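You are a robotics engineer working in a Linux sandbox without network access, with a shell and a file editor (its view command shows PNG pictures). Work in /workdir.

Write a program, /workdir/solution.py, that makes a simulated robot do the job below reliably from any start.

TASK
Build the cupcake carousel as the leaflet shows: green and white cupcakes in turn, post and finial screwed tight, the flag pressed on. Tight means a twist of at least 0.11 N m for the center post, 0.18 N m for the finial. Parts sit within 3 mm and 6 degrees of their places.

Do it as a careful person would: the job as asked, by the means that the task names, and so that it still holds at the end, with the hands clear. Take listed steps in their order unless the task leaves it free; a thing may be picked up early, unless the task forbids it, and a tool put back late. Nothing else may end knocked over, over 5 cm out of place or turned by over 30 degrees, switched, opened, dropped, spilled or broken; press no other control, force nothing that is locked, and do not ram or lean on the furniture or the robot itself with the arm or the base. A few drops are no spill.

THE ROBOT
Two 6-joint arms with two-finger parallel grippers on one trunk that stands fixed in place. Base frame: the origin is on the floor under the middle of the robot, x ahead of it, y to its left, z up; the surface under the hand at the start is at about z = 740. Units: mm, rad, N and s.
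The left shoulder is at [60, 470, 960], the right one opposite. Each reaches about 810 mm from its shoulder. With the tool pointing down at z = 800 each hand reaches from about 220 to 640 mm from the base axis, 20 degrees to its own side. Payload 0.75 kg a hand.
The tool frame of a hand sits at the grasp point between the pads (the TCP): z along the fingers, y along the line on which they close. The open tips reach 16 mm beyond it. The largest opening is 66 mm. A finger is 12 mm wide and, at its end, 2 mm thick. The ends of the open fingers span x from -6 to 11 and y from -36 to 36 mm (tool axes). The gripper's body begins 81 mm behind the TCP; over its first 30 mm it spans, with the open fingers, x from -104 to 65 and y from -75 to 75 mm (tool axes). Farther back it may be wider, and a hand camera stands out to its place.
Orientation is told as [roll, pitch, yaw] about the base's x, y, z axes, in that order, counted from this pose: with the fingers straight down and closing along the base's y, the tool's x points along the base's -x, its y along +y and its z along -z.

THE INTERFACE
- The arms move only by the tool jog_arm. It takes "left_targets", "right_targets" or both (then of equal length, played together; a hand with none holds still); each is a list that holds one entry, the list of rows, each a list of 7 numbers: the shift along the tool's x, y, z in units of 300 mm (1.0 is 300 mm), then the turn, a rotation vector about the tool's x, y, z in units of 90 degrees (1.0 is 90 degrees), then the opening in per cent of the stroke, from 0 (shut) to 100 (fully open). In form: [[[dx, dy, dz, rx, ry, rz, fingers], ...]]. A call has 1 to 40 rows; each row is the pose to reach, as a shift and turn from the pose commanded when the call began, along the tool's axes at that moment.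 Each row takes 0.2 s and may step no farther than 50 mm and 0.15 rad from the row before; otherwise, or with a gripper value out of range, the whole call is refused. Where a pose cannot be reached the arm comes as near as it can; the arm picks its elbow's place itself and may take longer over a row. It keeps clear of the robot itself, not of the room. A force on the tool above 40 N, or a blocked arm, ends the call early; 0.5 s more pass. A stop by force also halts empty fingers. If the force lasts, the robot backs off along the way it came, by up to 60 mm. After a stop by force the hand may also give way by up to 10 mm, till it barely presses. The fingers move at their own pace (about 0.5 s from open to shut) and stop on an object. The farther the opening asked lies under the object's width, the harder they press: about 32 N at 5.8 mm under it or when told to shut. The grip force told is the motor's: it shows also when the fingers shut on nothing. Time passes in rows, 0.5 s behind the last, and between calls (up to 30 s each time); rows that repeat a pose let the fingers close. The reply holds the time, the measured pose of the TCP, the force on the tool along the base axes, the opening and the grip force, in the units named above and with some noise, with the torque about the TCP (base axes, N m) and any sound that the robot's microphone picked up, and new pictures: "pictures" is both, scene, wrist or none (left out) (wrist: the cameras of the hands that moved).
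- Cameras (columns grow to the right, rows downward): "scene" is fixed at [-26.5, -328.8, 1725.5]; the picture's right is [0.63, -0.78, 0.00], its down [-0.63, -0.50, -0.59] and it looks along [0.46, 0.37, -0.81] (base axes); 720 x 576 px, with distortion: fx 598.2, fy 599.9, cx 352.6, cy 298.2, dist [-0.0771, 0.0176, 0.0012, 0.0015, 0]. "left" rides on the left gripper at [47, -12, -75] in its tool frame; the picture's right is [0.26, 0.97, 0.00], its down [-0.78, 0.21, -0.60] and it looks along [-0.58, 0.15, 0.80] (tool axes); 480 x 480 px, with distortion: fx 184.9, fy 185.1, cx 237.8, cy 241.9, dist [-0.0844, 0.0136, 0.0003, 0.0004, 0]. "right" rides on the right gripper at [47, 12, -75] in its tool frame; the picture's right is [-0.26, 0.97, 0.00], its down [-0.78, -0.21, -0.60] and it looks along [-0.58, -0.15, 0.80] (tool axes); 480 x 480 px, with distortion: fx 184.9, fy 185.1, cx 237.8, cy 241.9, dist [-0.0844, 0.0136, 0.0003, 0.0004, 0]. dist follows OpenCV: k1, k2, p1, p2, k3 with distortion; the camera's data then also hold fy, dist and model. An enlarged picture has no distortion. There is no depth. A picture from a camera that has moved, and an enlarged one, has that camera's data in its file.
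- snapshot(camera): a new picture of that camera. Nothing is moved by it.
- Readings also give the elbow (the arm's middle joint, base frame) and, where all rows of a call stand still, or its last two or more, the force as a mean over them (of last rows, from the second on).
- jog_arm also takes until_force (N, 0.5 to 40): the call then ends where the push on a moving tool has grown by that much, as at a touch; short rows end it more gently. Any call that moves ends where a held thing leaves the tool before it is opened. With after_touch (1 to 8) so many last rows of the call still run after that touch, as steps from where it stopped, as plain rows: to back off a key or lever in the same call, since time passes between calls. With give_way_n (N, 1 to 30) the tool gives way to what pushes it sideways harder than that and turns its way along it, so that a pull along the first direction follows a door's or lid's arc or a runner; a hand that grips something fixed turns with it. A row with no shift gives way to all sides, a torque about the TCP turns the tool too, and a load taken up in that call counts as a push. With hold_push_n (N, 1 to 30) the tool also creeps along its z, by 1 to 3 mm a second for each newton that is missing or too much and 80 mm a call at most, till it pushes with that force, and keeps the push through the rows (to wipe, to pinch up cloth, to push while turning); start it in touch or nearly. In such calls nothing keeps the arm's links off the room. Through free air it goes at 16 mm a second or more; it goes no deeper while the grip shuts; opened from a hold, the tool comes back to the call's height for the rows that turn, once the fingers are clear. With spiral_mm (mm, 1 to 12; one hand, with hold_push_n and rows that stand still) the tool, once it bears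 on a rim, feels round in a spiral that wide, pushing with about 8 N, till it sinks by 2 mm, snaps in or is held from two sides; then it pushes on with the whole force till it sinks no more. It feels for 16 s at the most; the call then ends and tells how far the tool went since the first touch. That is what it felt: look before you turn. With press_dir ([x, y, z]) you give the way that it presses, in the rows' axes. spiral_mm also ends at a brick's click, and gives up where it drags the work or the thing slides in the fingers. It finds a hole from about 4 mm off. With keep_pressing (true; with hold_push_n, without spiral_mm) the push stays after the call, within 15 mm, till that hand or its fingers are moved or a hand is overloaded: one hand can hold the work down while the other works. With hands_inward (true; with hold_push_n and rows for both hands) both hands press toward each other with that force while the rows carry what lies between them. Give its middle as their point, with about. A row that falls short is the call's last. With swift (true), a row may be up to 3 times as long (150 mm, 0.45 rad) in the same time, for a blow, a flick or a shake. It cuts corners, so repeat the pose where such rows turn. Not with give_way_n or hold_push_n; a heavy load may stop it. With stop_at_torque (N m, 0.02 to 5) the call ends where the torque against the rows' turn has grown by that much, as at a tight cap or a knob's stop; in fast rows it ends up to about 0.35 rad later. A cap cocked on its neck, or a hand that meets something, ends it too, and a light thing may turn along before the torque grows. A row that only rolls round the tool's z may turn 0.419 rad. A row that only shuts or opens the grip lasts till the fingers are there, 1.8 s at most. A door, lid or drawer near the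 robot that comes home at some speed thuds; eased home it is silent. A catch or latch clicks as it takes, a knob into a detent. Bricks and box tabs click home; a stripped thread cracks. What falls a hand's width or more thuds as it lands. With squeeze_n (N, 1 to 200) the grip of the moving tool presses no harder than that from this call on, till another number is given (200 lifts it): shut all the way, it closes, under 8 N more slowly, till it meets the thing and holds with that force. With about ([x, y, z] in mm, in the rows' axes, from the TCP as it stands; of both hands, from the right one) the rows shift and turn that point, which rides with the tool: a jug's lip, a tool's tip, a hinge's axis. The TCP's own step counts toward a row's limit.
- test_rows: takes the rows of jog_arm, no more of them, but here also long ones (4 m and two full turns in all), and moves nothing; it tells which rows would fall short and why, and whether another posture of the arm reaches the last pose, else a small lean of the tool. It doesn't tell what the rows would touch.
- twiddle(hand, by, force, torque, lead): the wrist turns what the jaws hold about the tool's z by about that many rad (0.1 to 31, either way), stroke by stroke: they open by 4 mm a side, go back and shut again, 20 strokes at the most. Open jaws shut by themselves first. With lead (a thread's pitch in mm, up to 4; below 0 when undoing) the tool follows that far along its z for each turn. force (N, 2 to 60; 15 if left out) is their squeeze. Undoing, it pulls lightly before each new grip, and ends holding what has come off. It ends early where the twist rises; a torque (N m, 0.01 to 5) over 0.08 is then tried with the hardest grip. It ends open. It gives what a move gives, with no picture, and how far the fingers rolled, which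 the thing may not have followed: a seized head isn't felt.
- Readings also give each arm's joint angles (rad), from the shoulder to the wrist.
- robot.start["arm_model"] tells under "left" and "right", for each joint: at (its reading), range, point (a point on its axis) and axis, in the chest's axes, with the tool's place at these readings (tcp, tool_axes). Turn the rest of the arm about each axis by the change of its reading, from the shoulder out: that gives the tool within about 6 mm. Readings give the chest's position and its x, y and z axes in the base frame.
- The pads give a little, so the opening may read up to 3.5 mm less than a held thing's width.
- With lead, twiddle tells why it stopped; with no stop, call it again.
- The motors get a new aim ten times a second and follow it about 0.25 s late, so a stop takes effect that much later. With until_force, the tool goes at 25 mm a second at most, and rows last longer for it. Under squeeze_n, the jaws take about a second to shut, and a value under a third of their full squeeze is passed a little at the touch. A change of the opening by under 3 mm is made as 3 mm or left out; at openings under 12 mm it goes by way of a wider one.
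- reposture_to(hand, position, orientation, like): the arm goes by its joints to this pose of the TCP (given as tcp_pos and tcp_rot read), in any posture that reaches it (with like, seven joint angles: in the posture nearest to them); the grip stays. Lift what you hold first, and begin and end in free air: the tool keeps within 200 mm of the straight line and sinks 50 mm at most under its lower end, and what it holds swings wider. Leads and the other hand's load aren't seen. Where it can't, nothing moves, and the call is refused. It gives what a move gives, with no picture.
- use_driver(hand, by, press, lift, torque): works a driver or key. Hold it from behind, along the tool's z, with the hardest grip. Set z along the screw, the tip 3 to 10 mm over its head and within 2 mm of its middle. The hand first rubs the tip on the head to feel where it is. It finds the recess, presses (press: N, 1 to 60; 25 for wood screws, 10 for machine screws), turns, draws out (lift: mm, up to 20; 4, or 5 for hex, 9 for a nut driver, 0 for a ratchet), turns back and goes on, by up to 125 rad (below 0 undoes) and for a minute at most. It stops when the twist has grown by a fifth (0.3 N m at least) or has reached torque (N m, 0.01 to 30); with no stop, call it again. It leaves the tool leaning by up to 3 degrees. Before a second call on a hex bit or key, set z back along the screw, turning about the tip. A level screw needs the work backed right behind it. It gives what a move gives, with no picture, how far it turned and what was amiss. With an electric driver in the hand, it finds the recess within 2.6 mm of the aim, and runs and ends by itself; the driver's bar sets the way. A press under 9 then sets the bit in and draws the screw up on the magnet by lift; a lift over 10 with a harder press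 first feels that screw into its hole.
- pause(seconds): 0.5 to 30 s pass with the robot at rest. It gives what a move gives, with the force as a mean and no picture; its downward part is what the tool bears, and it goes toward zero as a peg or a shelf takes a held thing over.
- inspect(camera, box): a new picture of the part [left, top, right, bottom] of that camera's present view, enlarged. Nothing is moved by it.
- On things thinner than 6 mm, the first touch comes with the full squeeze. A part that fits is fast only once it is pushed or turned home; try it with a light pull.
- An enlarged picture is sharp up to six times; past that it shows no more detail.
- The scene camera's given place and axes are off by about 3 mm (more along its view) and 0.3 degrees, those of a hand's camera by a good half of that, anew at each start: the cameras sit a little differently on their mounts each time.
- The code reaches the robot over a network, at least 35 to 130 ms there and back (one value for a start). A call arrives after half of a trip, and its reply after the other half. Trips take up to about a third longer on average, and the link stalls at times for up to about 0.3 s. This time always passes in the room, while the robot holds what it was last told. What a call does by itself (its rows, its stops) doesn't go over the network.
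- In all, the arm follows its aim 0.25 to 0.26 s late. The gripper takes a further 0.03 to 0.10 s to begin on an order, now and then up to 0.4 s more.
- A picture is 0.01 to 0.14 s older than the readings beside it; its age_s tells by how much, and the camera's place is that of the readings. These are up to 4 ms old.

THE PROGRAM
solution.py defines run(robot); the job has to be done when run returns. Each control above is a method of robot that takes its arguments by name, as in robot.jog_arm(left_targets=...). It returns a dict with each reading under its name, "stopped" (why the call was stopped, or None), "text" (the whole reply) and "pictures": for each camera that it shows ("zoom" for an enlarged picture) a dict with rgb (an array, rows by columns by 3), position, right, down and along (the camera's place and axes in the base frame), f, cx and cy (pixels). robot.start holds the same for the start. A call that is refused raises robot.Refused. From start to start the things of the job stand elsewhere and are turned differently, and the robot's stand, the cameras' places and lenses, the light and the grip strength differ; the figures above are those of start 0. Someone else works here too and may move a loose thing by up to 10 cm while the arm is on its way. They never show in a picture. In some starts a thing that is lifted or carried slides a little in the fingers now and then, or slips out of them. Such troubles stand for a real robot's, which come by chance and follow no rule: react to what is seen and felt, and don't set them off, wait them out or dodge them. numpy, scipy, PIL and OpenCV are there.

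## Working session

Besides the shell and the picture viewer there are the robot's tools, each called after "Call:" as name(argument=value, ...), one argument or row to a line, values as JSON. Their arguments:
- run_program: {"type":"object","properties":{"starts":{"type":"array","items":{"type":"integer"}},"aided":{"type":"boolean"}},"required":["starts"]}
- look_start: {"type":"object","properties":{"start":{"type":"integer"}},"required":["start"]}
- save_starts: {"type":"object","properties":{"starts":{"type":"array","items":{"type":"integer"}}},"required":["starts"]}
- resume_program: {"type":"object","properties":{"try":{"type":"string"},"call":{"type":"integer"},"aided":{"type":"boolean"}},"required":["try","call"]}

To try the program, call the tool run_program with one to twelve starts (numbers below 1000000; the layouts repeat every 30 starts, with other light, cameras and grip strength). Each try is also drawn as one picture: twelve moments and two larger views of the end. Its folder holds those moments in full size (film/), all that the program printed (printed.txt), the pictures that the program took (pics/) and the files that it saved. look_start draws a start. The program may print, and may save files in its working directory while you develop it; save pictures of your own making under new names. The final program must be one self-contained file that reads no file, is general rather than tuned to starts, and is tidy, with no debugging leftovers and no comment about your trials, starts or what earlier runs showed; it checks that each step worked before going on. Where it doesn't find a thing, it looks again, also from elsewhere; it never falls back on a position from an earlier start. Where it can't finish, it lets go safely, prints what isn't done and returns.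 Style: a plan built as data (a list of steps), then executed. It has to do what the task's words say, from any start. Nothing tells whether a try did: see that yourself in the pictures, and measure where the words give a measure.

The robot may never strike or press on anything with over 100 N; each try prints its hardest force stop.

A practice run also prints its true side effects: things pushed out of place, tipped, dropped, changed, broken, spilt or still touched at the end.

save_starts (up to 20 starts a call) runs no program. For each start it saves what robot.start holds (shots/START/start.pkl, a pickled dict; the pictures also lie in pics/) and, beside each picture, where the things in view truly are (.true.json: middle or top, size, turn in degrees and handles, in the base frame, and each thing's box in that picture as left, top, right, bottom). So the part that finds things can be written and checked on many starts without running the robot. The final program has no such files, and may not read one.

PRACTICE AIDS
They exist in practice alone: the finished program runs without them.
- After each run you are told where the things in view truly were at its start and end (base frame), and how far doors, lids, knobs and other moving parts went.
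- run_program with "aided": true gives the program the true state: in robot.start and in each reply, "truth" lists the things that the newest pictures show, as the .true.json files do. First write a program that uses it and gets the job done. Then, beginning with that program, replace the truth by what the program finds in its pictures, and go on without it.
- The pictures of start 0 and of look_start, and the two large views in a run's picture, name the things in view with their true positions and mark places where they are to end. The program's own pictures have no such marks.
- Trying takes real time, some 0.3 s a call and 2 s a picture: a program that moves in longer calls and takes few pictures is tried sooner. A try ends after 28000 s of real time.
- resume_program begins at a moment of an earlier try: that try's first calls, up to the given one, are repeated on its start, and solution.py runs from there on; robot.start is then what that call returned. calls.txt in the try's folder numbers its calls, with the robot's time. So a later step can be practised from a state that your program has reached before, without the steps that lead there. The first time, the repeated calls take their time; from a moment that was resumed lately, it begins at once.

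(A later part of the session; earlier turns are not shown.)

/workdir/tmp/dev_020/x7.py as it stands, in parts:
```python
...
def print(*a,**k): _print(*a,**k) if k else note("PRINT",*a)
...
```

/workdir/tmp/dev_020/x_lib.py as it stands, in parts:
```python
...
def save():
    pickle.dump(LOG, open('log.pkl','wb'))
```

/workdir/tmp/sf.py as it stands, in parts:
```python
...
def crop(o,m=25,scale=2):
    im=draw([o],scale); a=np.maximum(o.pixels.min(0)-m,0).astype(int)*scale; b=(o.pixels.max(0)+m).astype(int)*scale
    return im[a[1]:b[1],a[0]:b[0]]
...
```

View /workdir/tmp/a.jpg

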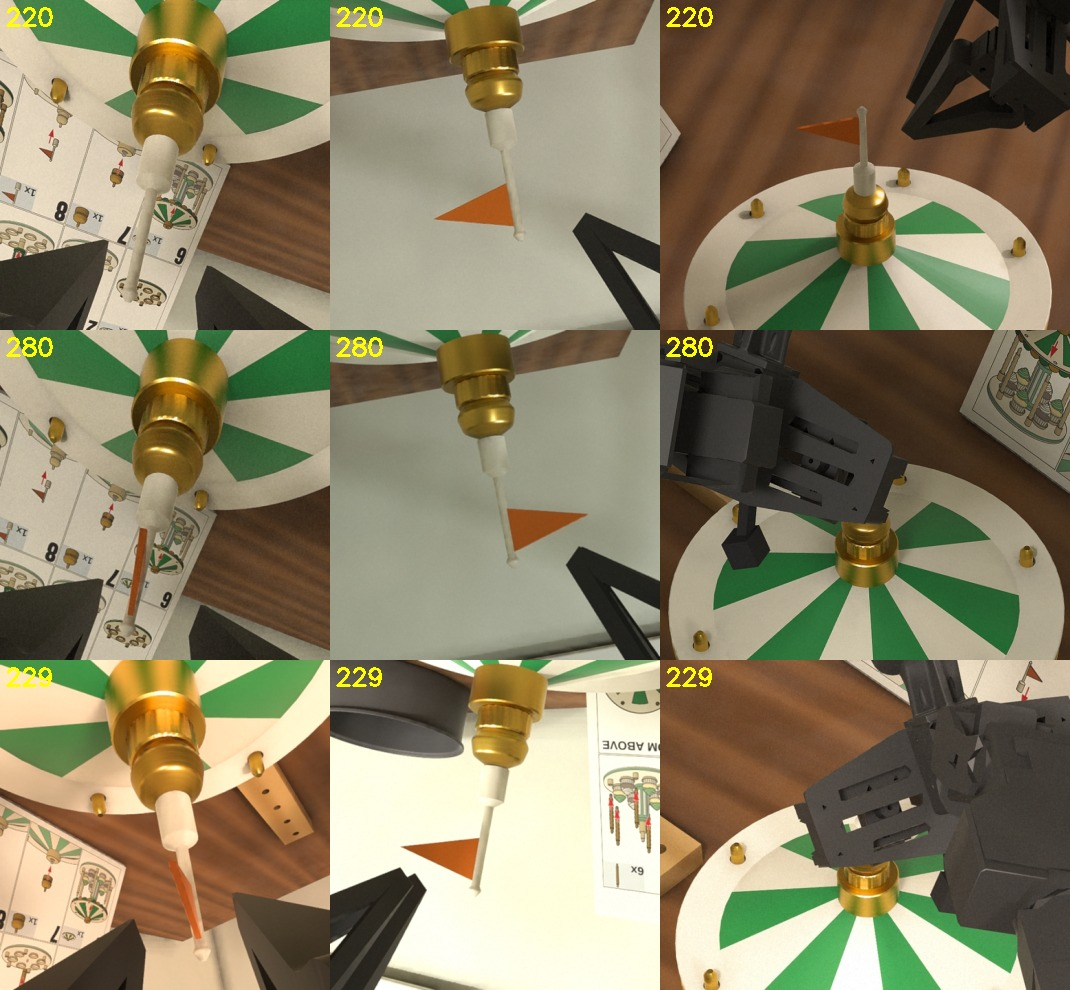

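View /workdir/tmp/b.jpg

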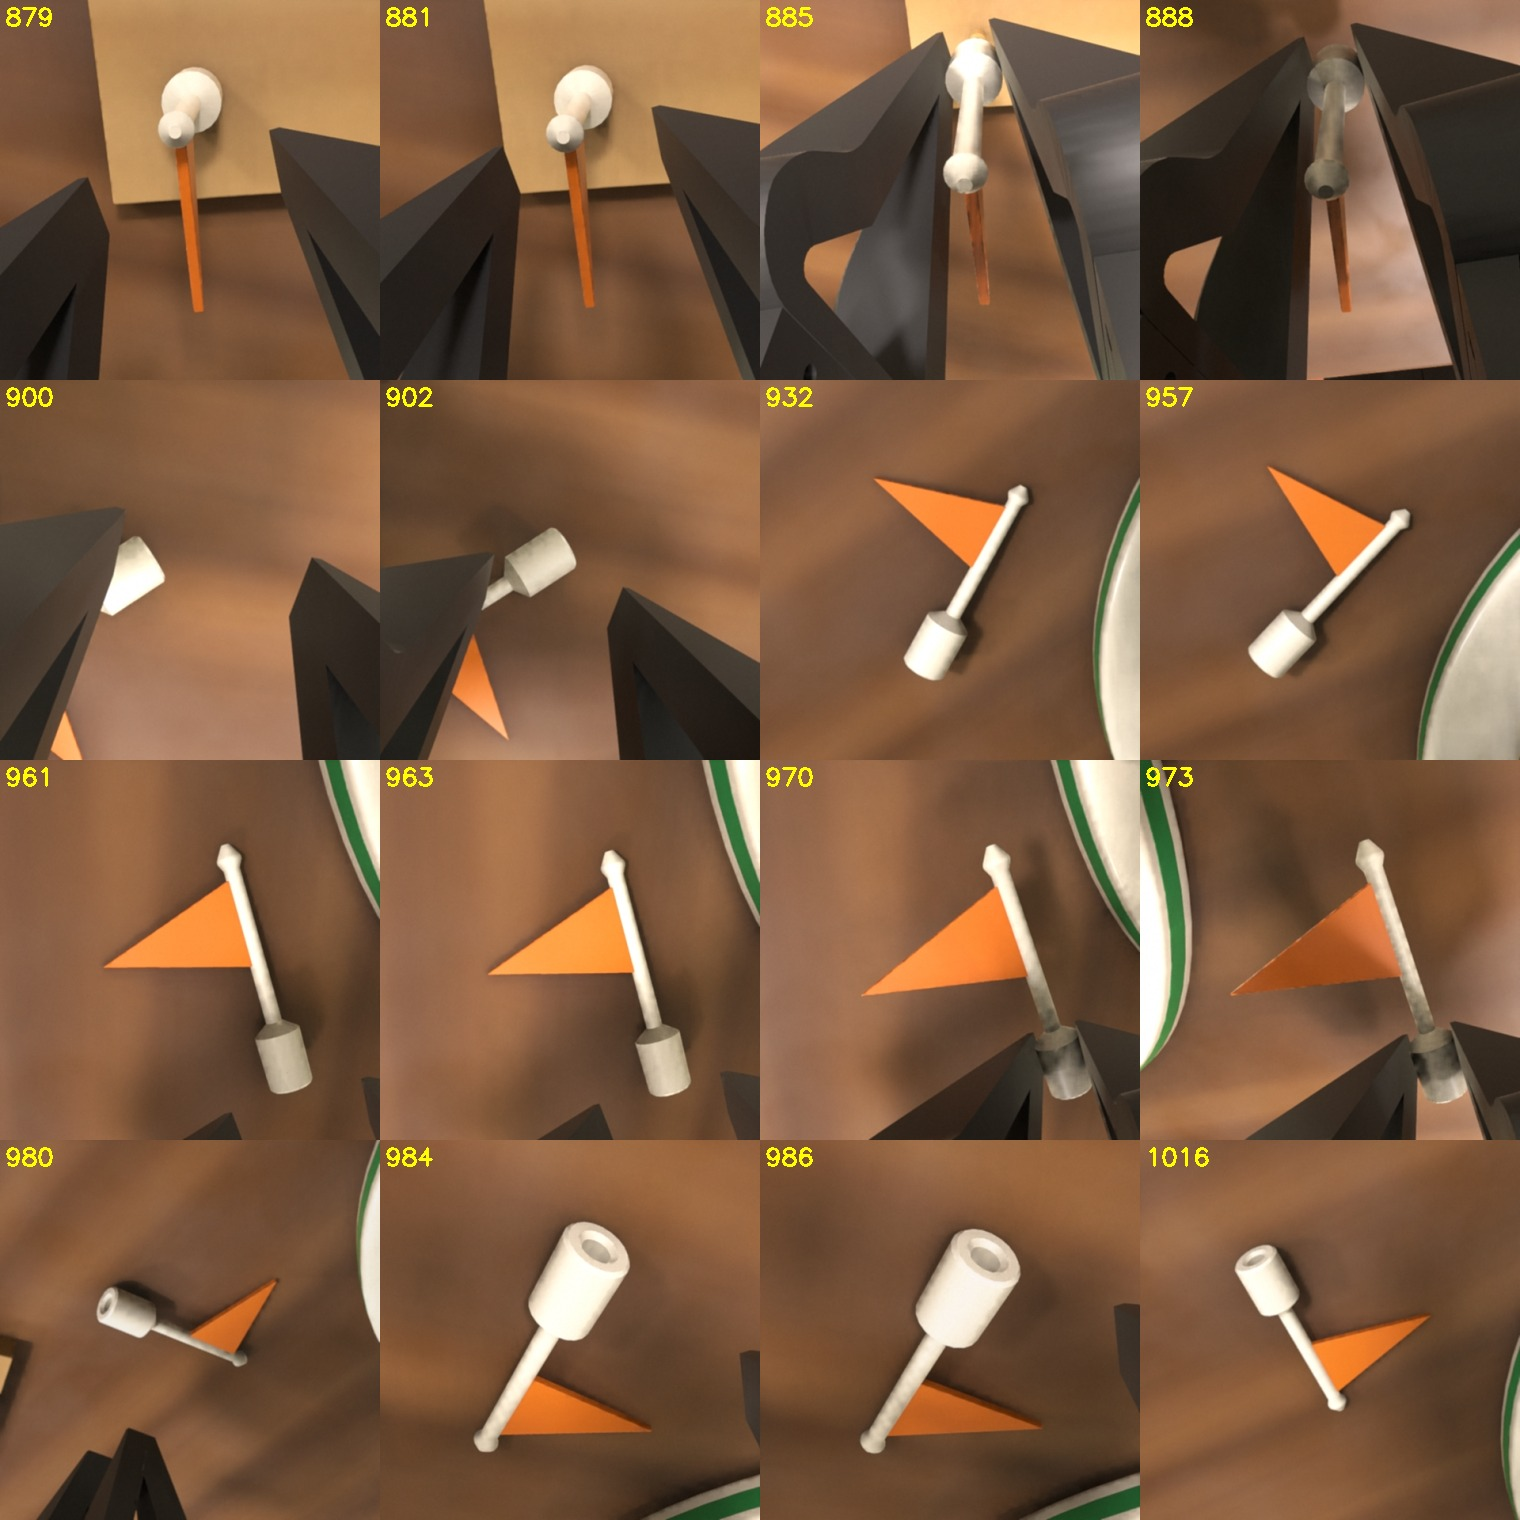

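View /workdir/tmp/c.jpg

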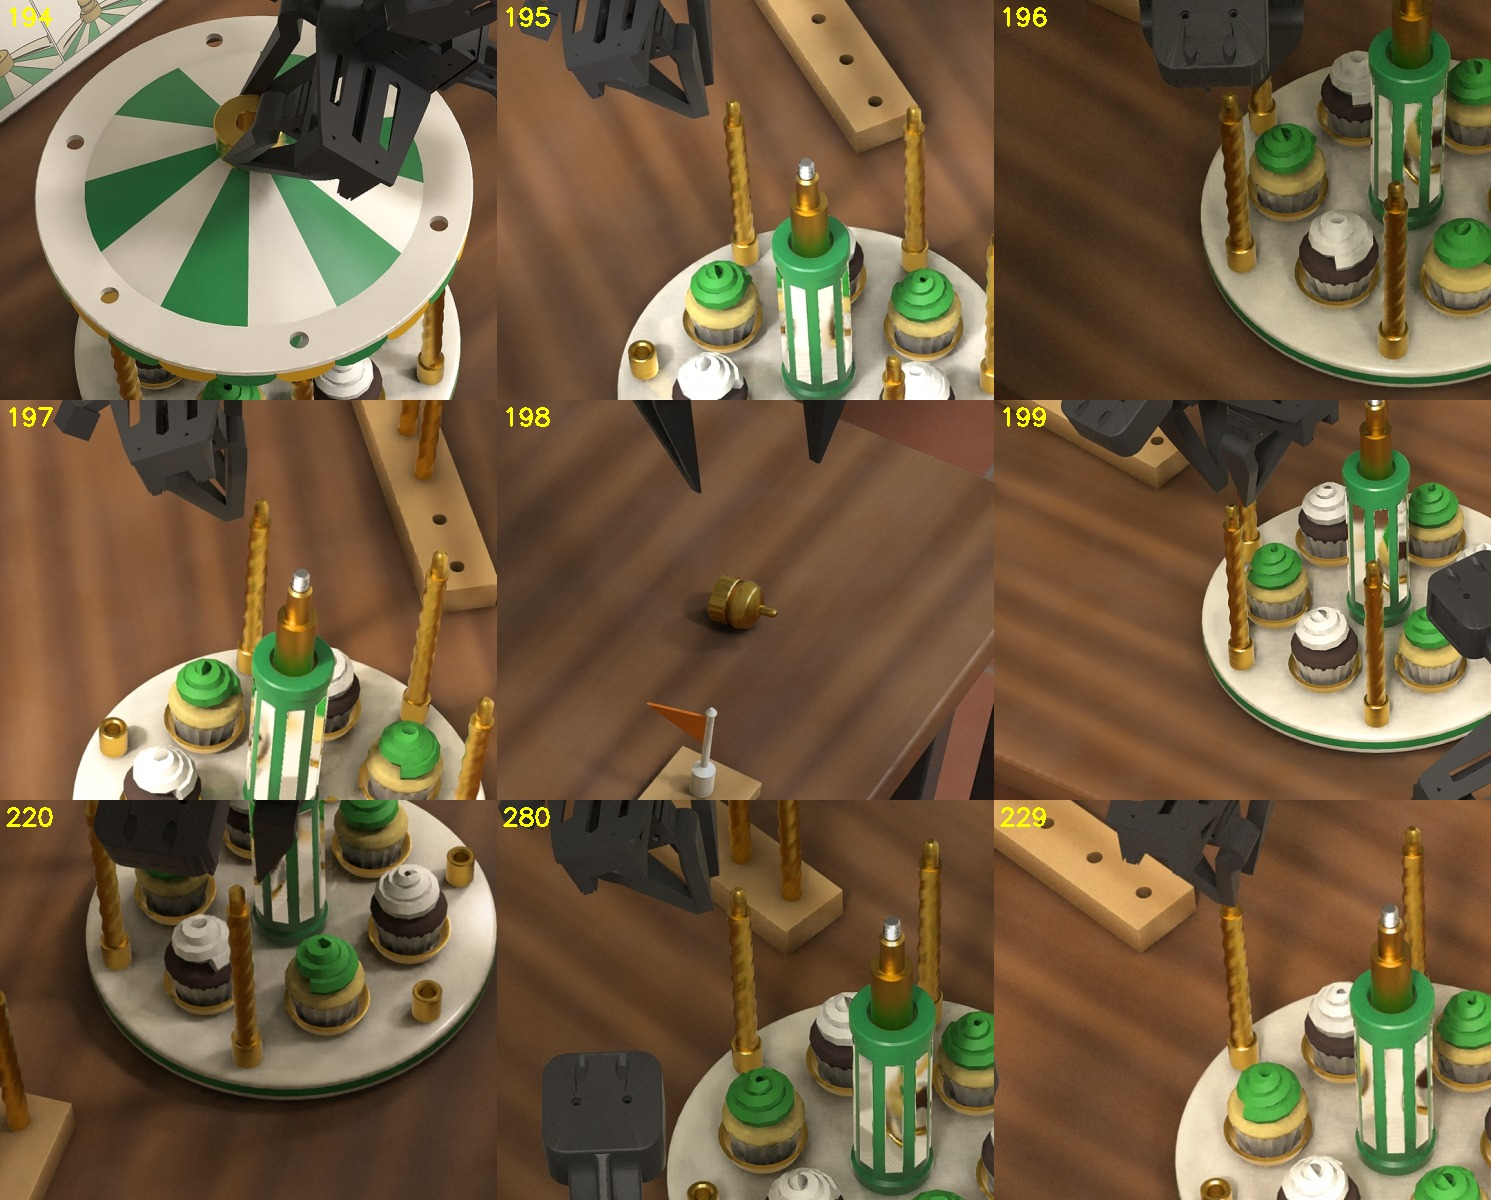

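```bash
cd /workdir; md5sum solution.py tmp/solution_022.py; ls runs/020_start198/film.png runs/020_start194/film.png
```

```text
570081c99d347177aad15b71b9f67c55  solution.py
570081c99d347177aad15b71b9f67c55  tmp/solution_022.py
runs/020_start194/film.png
runs/020_start198/film.png
```

View /workdir/runs/020_start198/film.png

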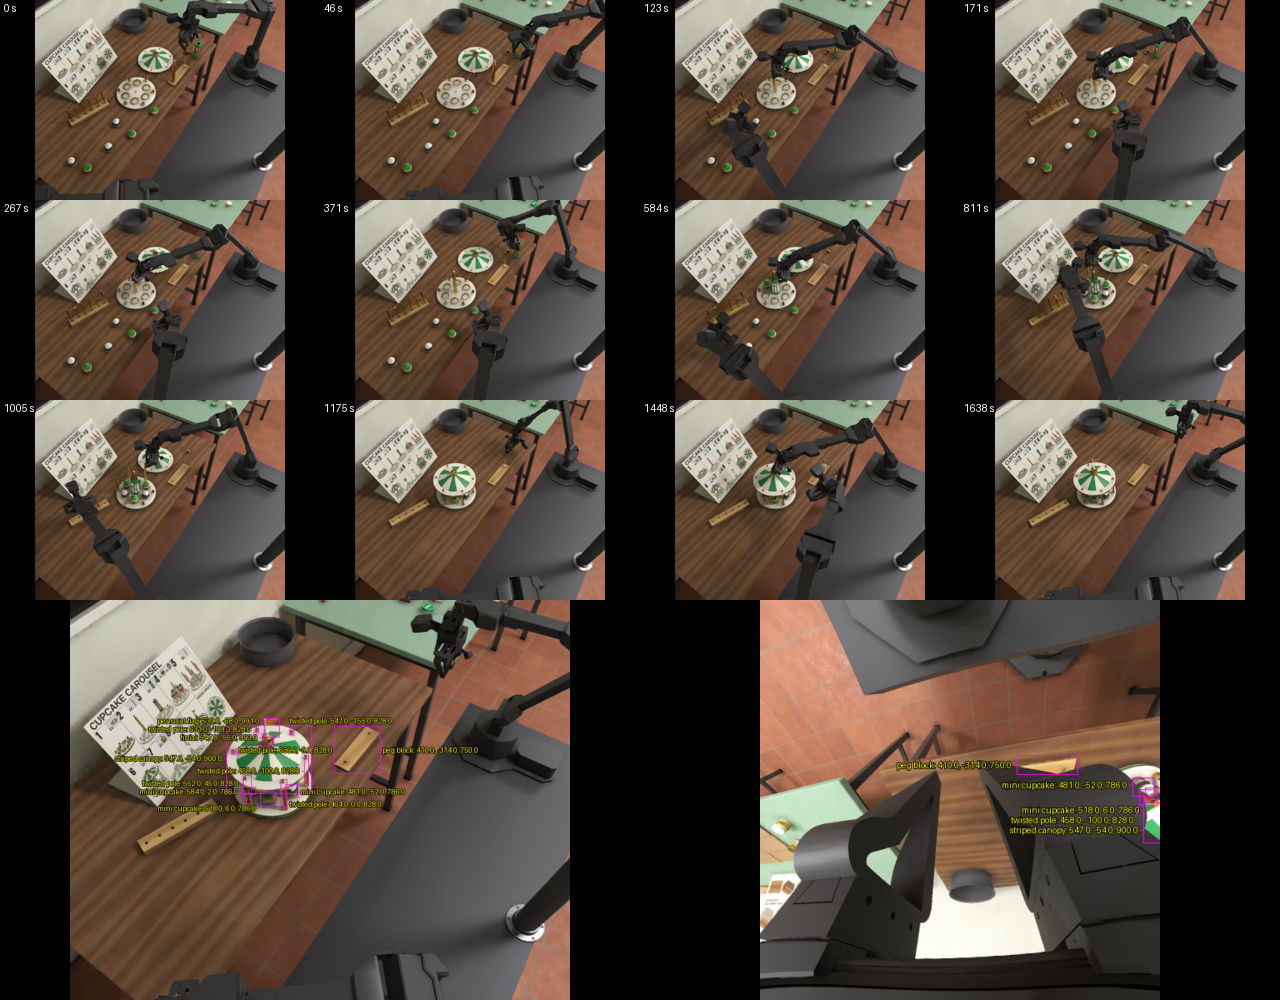

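View /workdir/runs/020_start194/film.png

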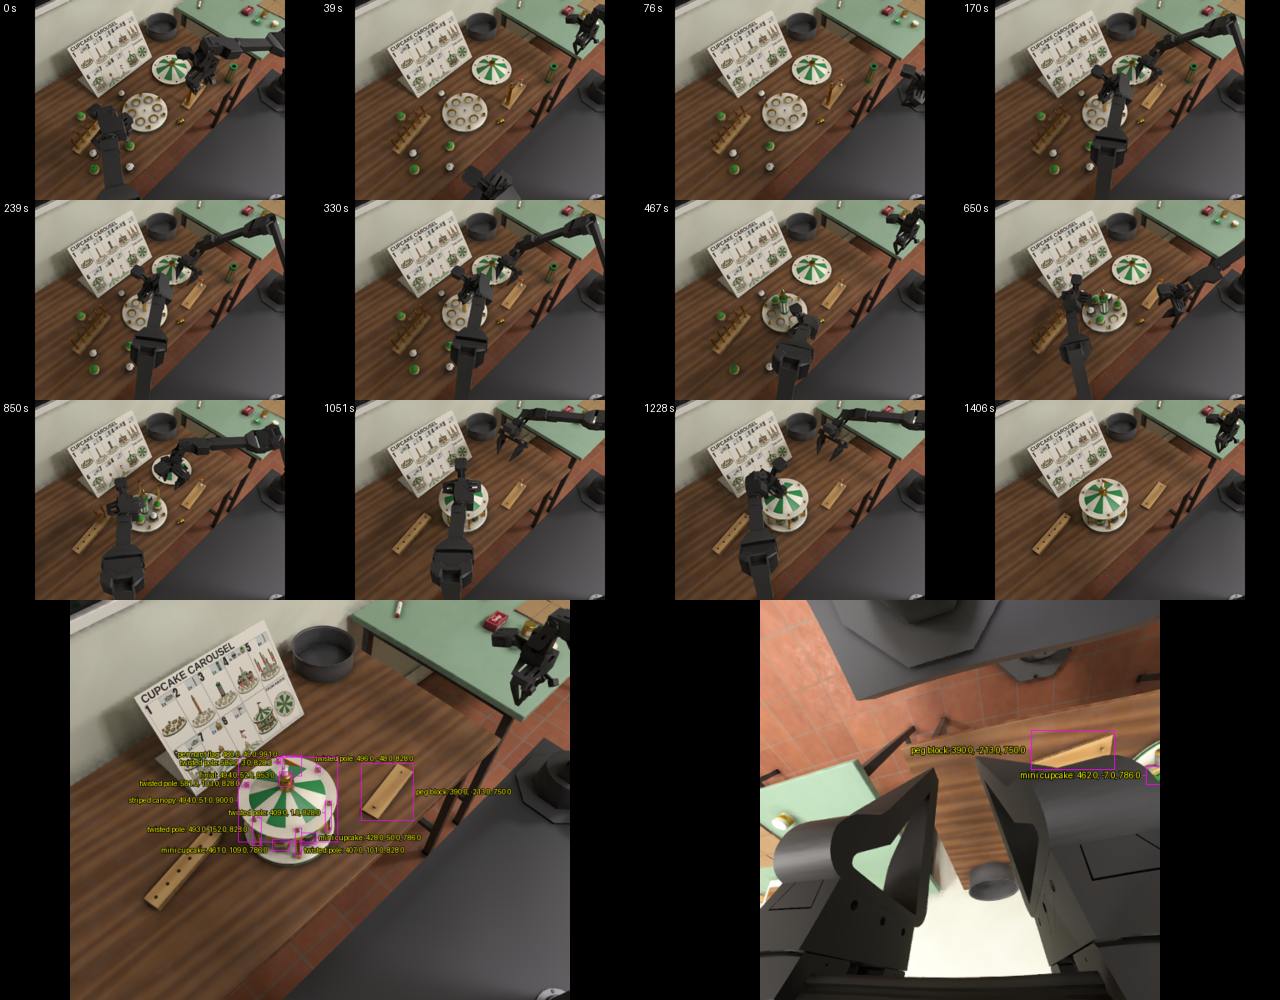

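```bash
cd /workdir; ls runs/020_start198/film runs/020_start194/film; python3 - <<'E'
import glob
from PIL import Image
def fr(s):
    fs=sorted(glob.glob(f'runs/020_start{s}/film/*scene*.png')) or sorted(glob.glob(f'runs/020_start{s}/film/*'))
    return fs
out=Image.new('RGB',(1500,500))
for k,(s,i,c) in enumerate([(198,8,(136,92)),(194,7,(142,113)),(194,8,(147,113))]):
    fs=fr(s); im=Image.open(fs[i]).convert('RGB'); sc=im.width/250
    x=(c[0]-35)*sc; y=c[1]*sc; r=30*sc
    out.paste(im.crop((int(x-r),int(y-r),int(x+r),int(y+r))).resize((500,500),Image.LANCZOS),(500*k,0))
    print(fs[i],im.size)
out.save('tmp/last_cup_check.png')
E
```

```text
runs/020_start194/film:
00_0s.png
01_39s.png
02_76s.png
03_170s.png
04_239s.png
05_330s.png
06_467s.png
07_650s.png
08_850s.png
09_1051s.png
10_1228s.png
11_1406s.png

runs/020_start198/film:
00_0s.png
01_46s.png
02_123s.png
03_171s.png
04_267s.png
05_371s.png
06_584s.png
07_811s.png
08_1005s.png
09_1175s.png
10_1448s.png
11_1638s.png
runs/020_start198/film/08_1005s.png (640, 400)
runs/020_start194/film/07_650s.png (640, 400)
runs/020_start194/film/08_850s.png (640, 400)
```

```bash
cd /workdir; python3 - <<'E'
from PIL import Image
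out=Image.new('RGB',(1500,500))
for k,(f,c) in enumerate([('runs/020_start198/film/08_1005s.png',(136,92)),('runs/020_start194/film/07_650s.png',(142,113)),('runs/020_start194/film/08_850s.png',(147,113))]):
    im=Image.open(f).convert('RGB'); x,y=c[0]*2,c[1]*2; r=60
    out.paste(im.crop((x-r,y-r,x+r,y+r)).resize((500,500),Image.LANCZOS),(500*k,0))
out.save('tmp/last_cup_check.png')
E
```

```text
(no output)
```

View /workdir/tmp/last_cup_check.png

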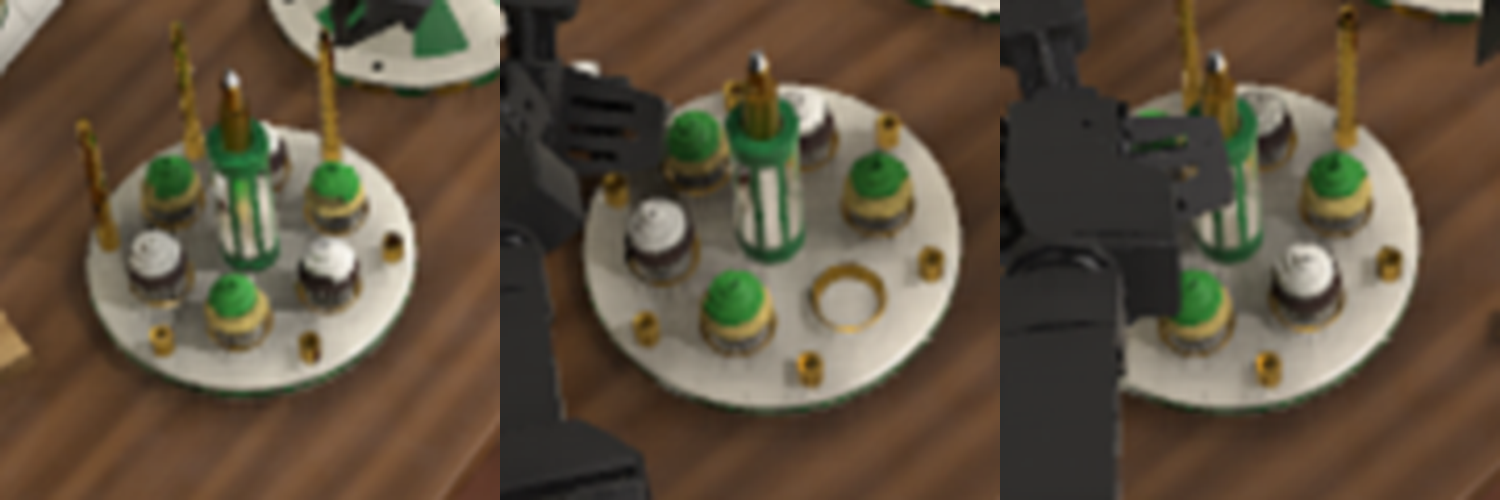

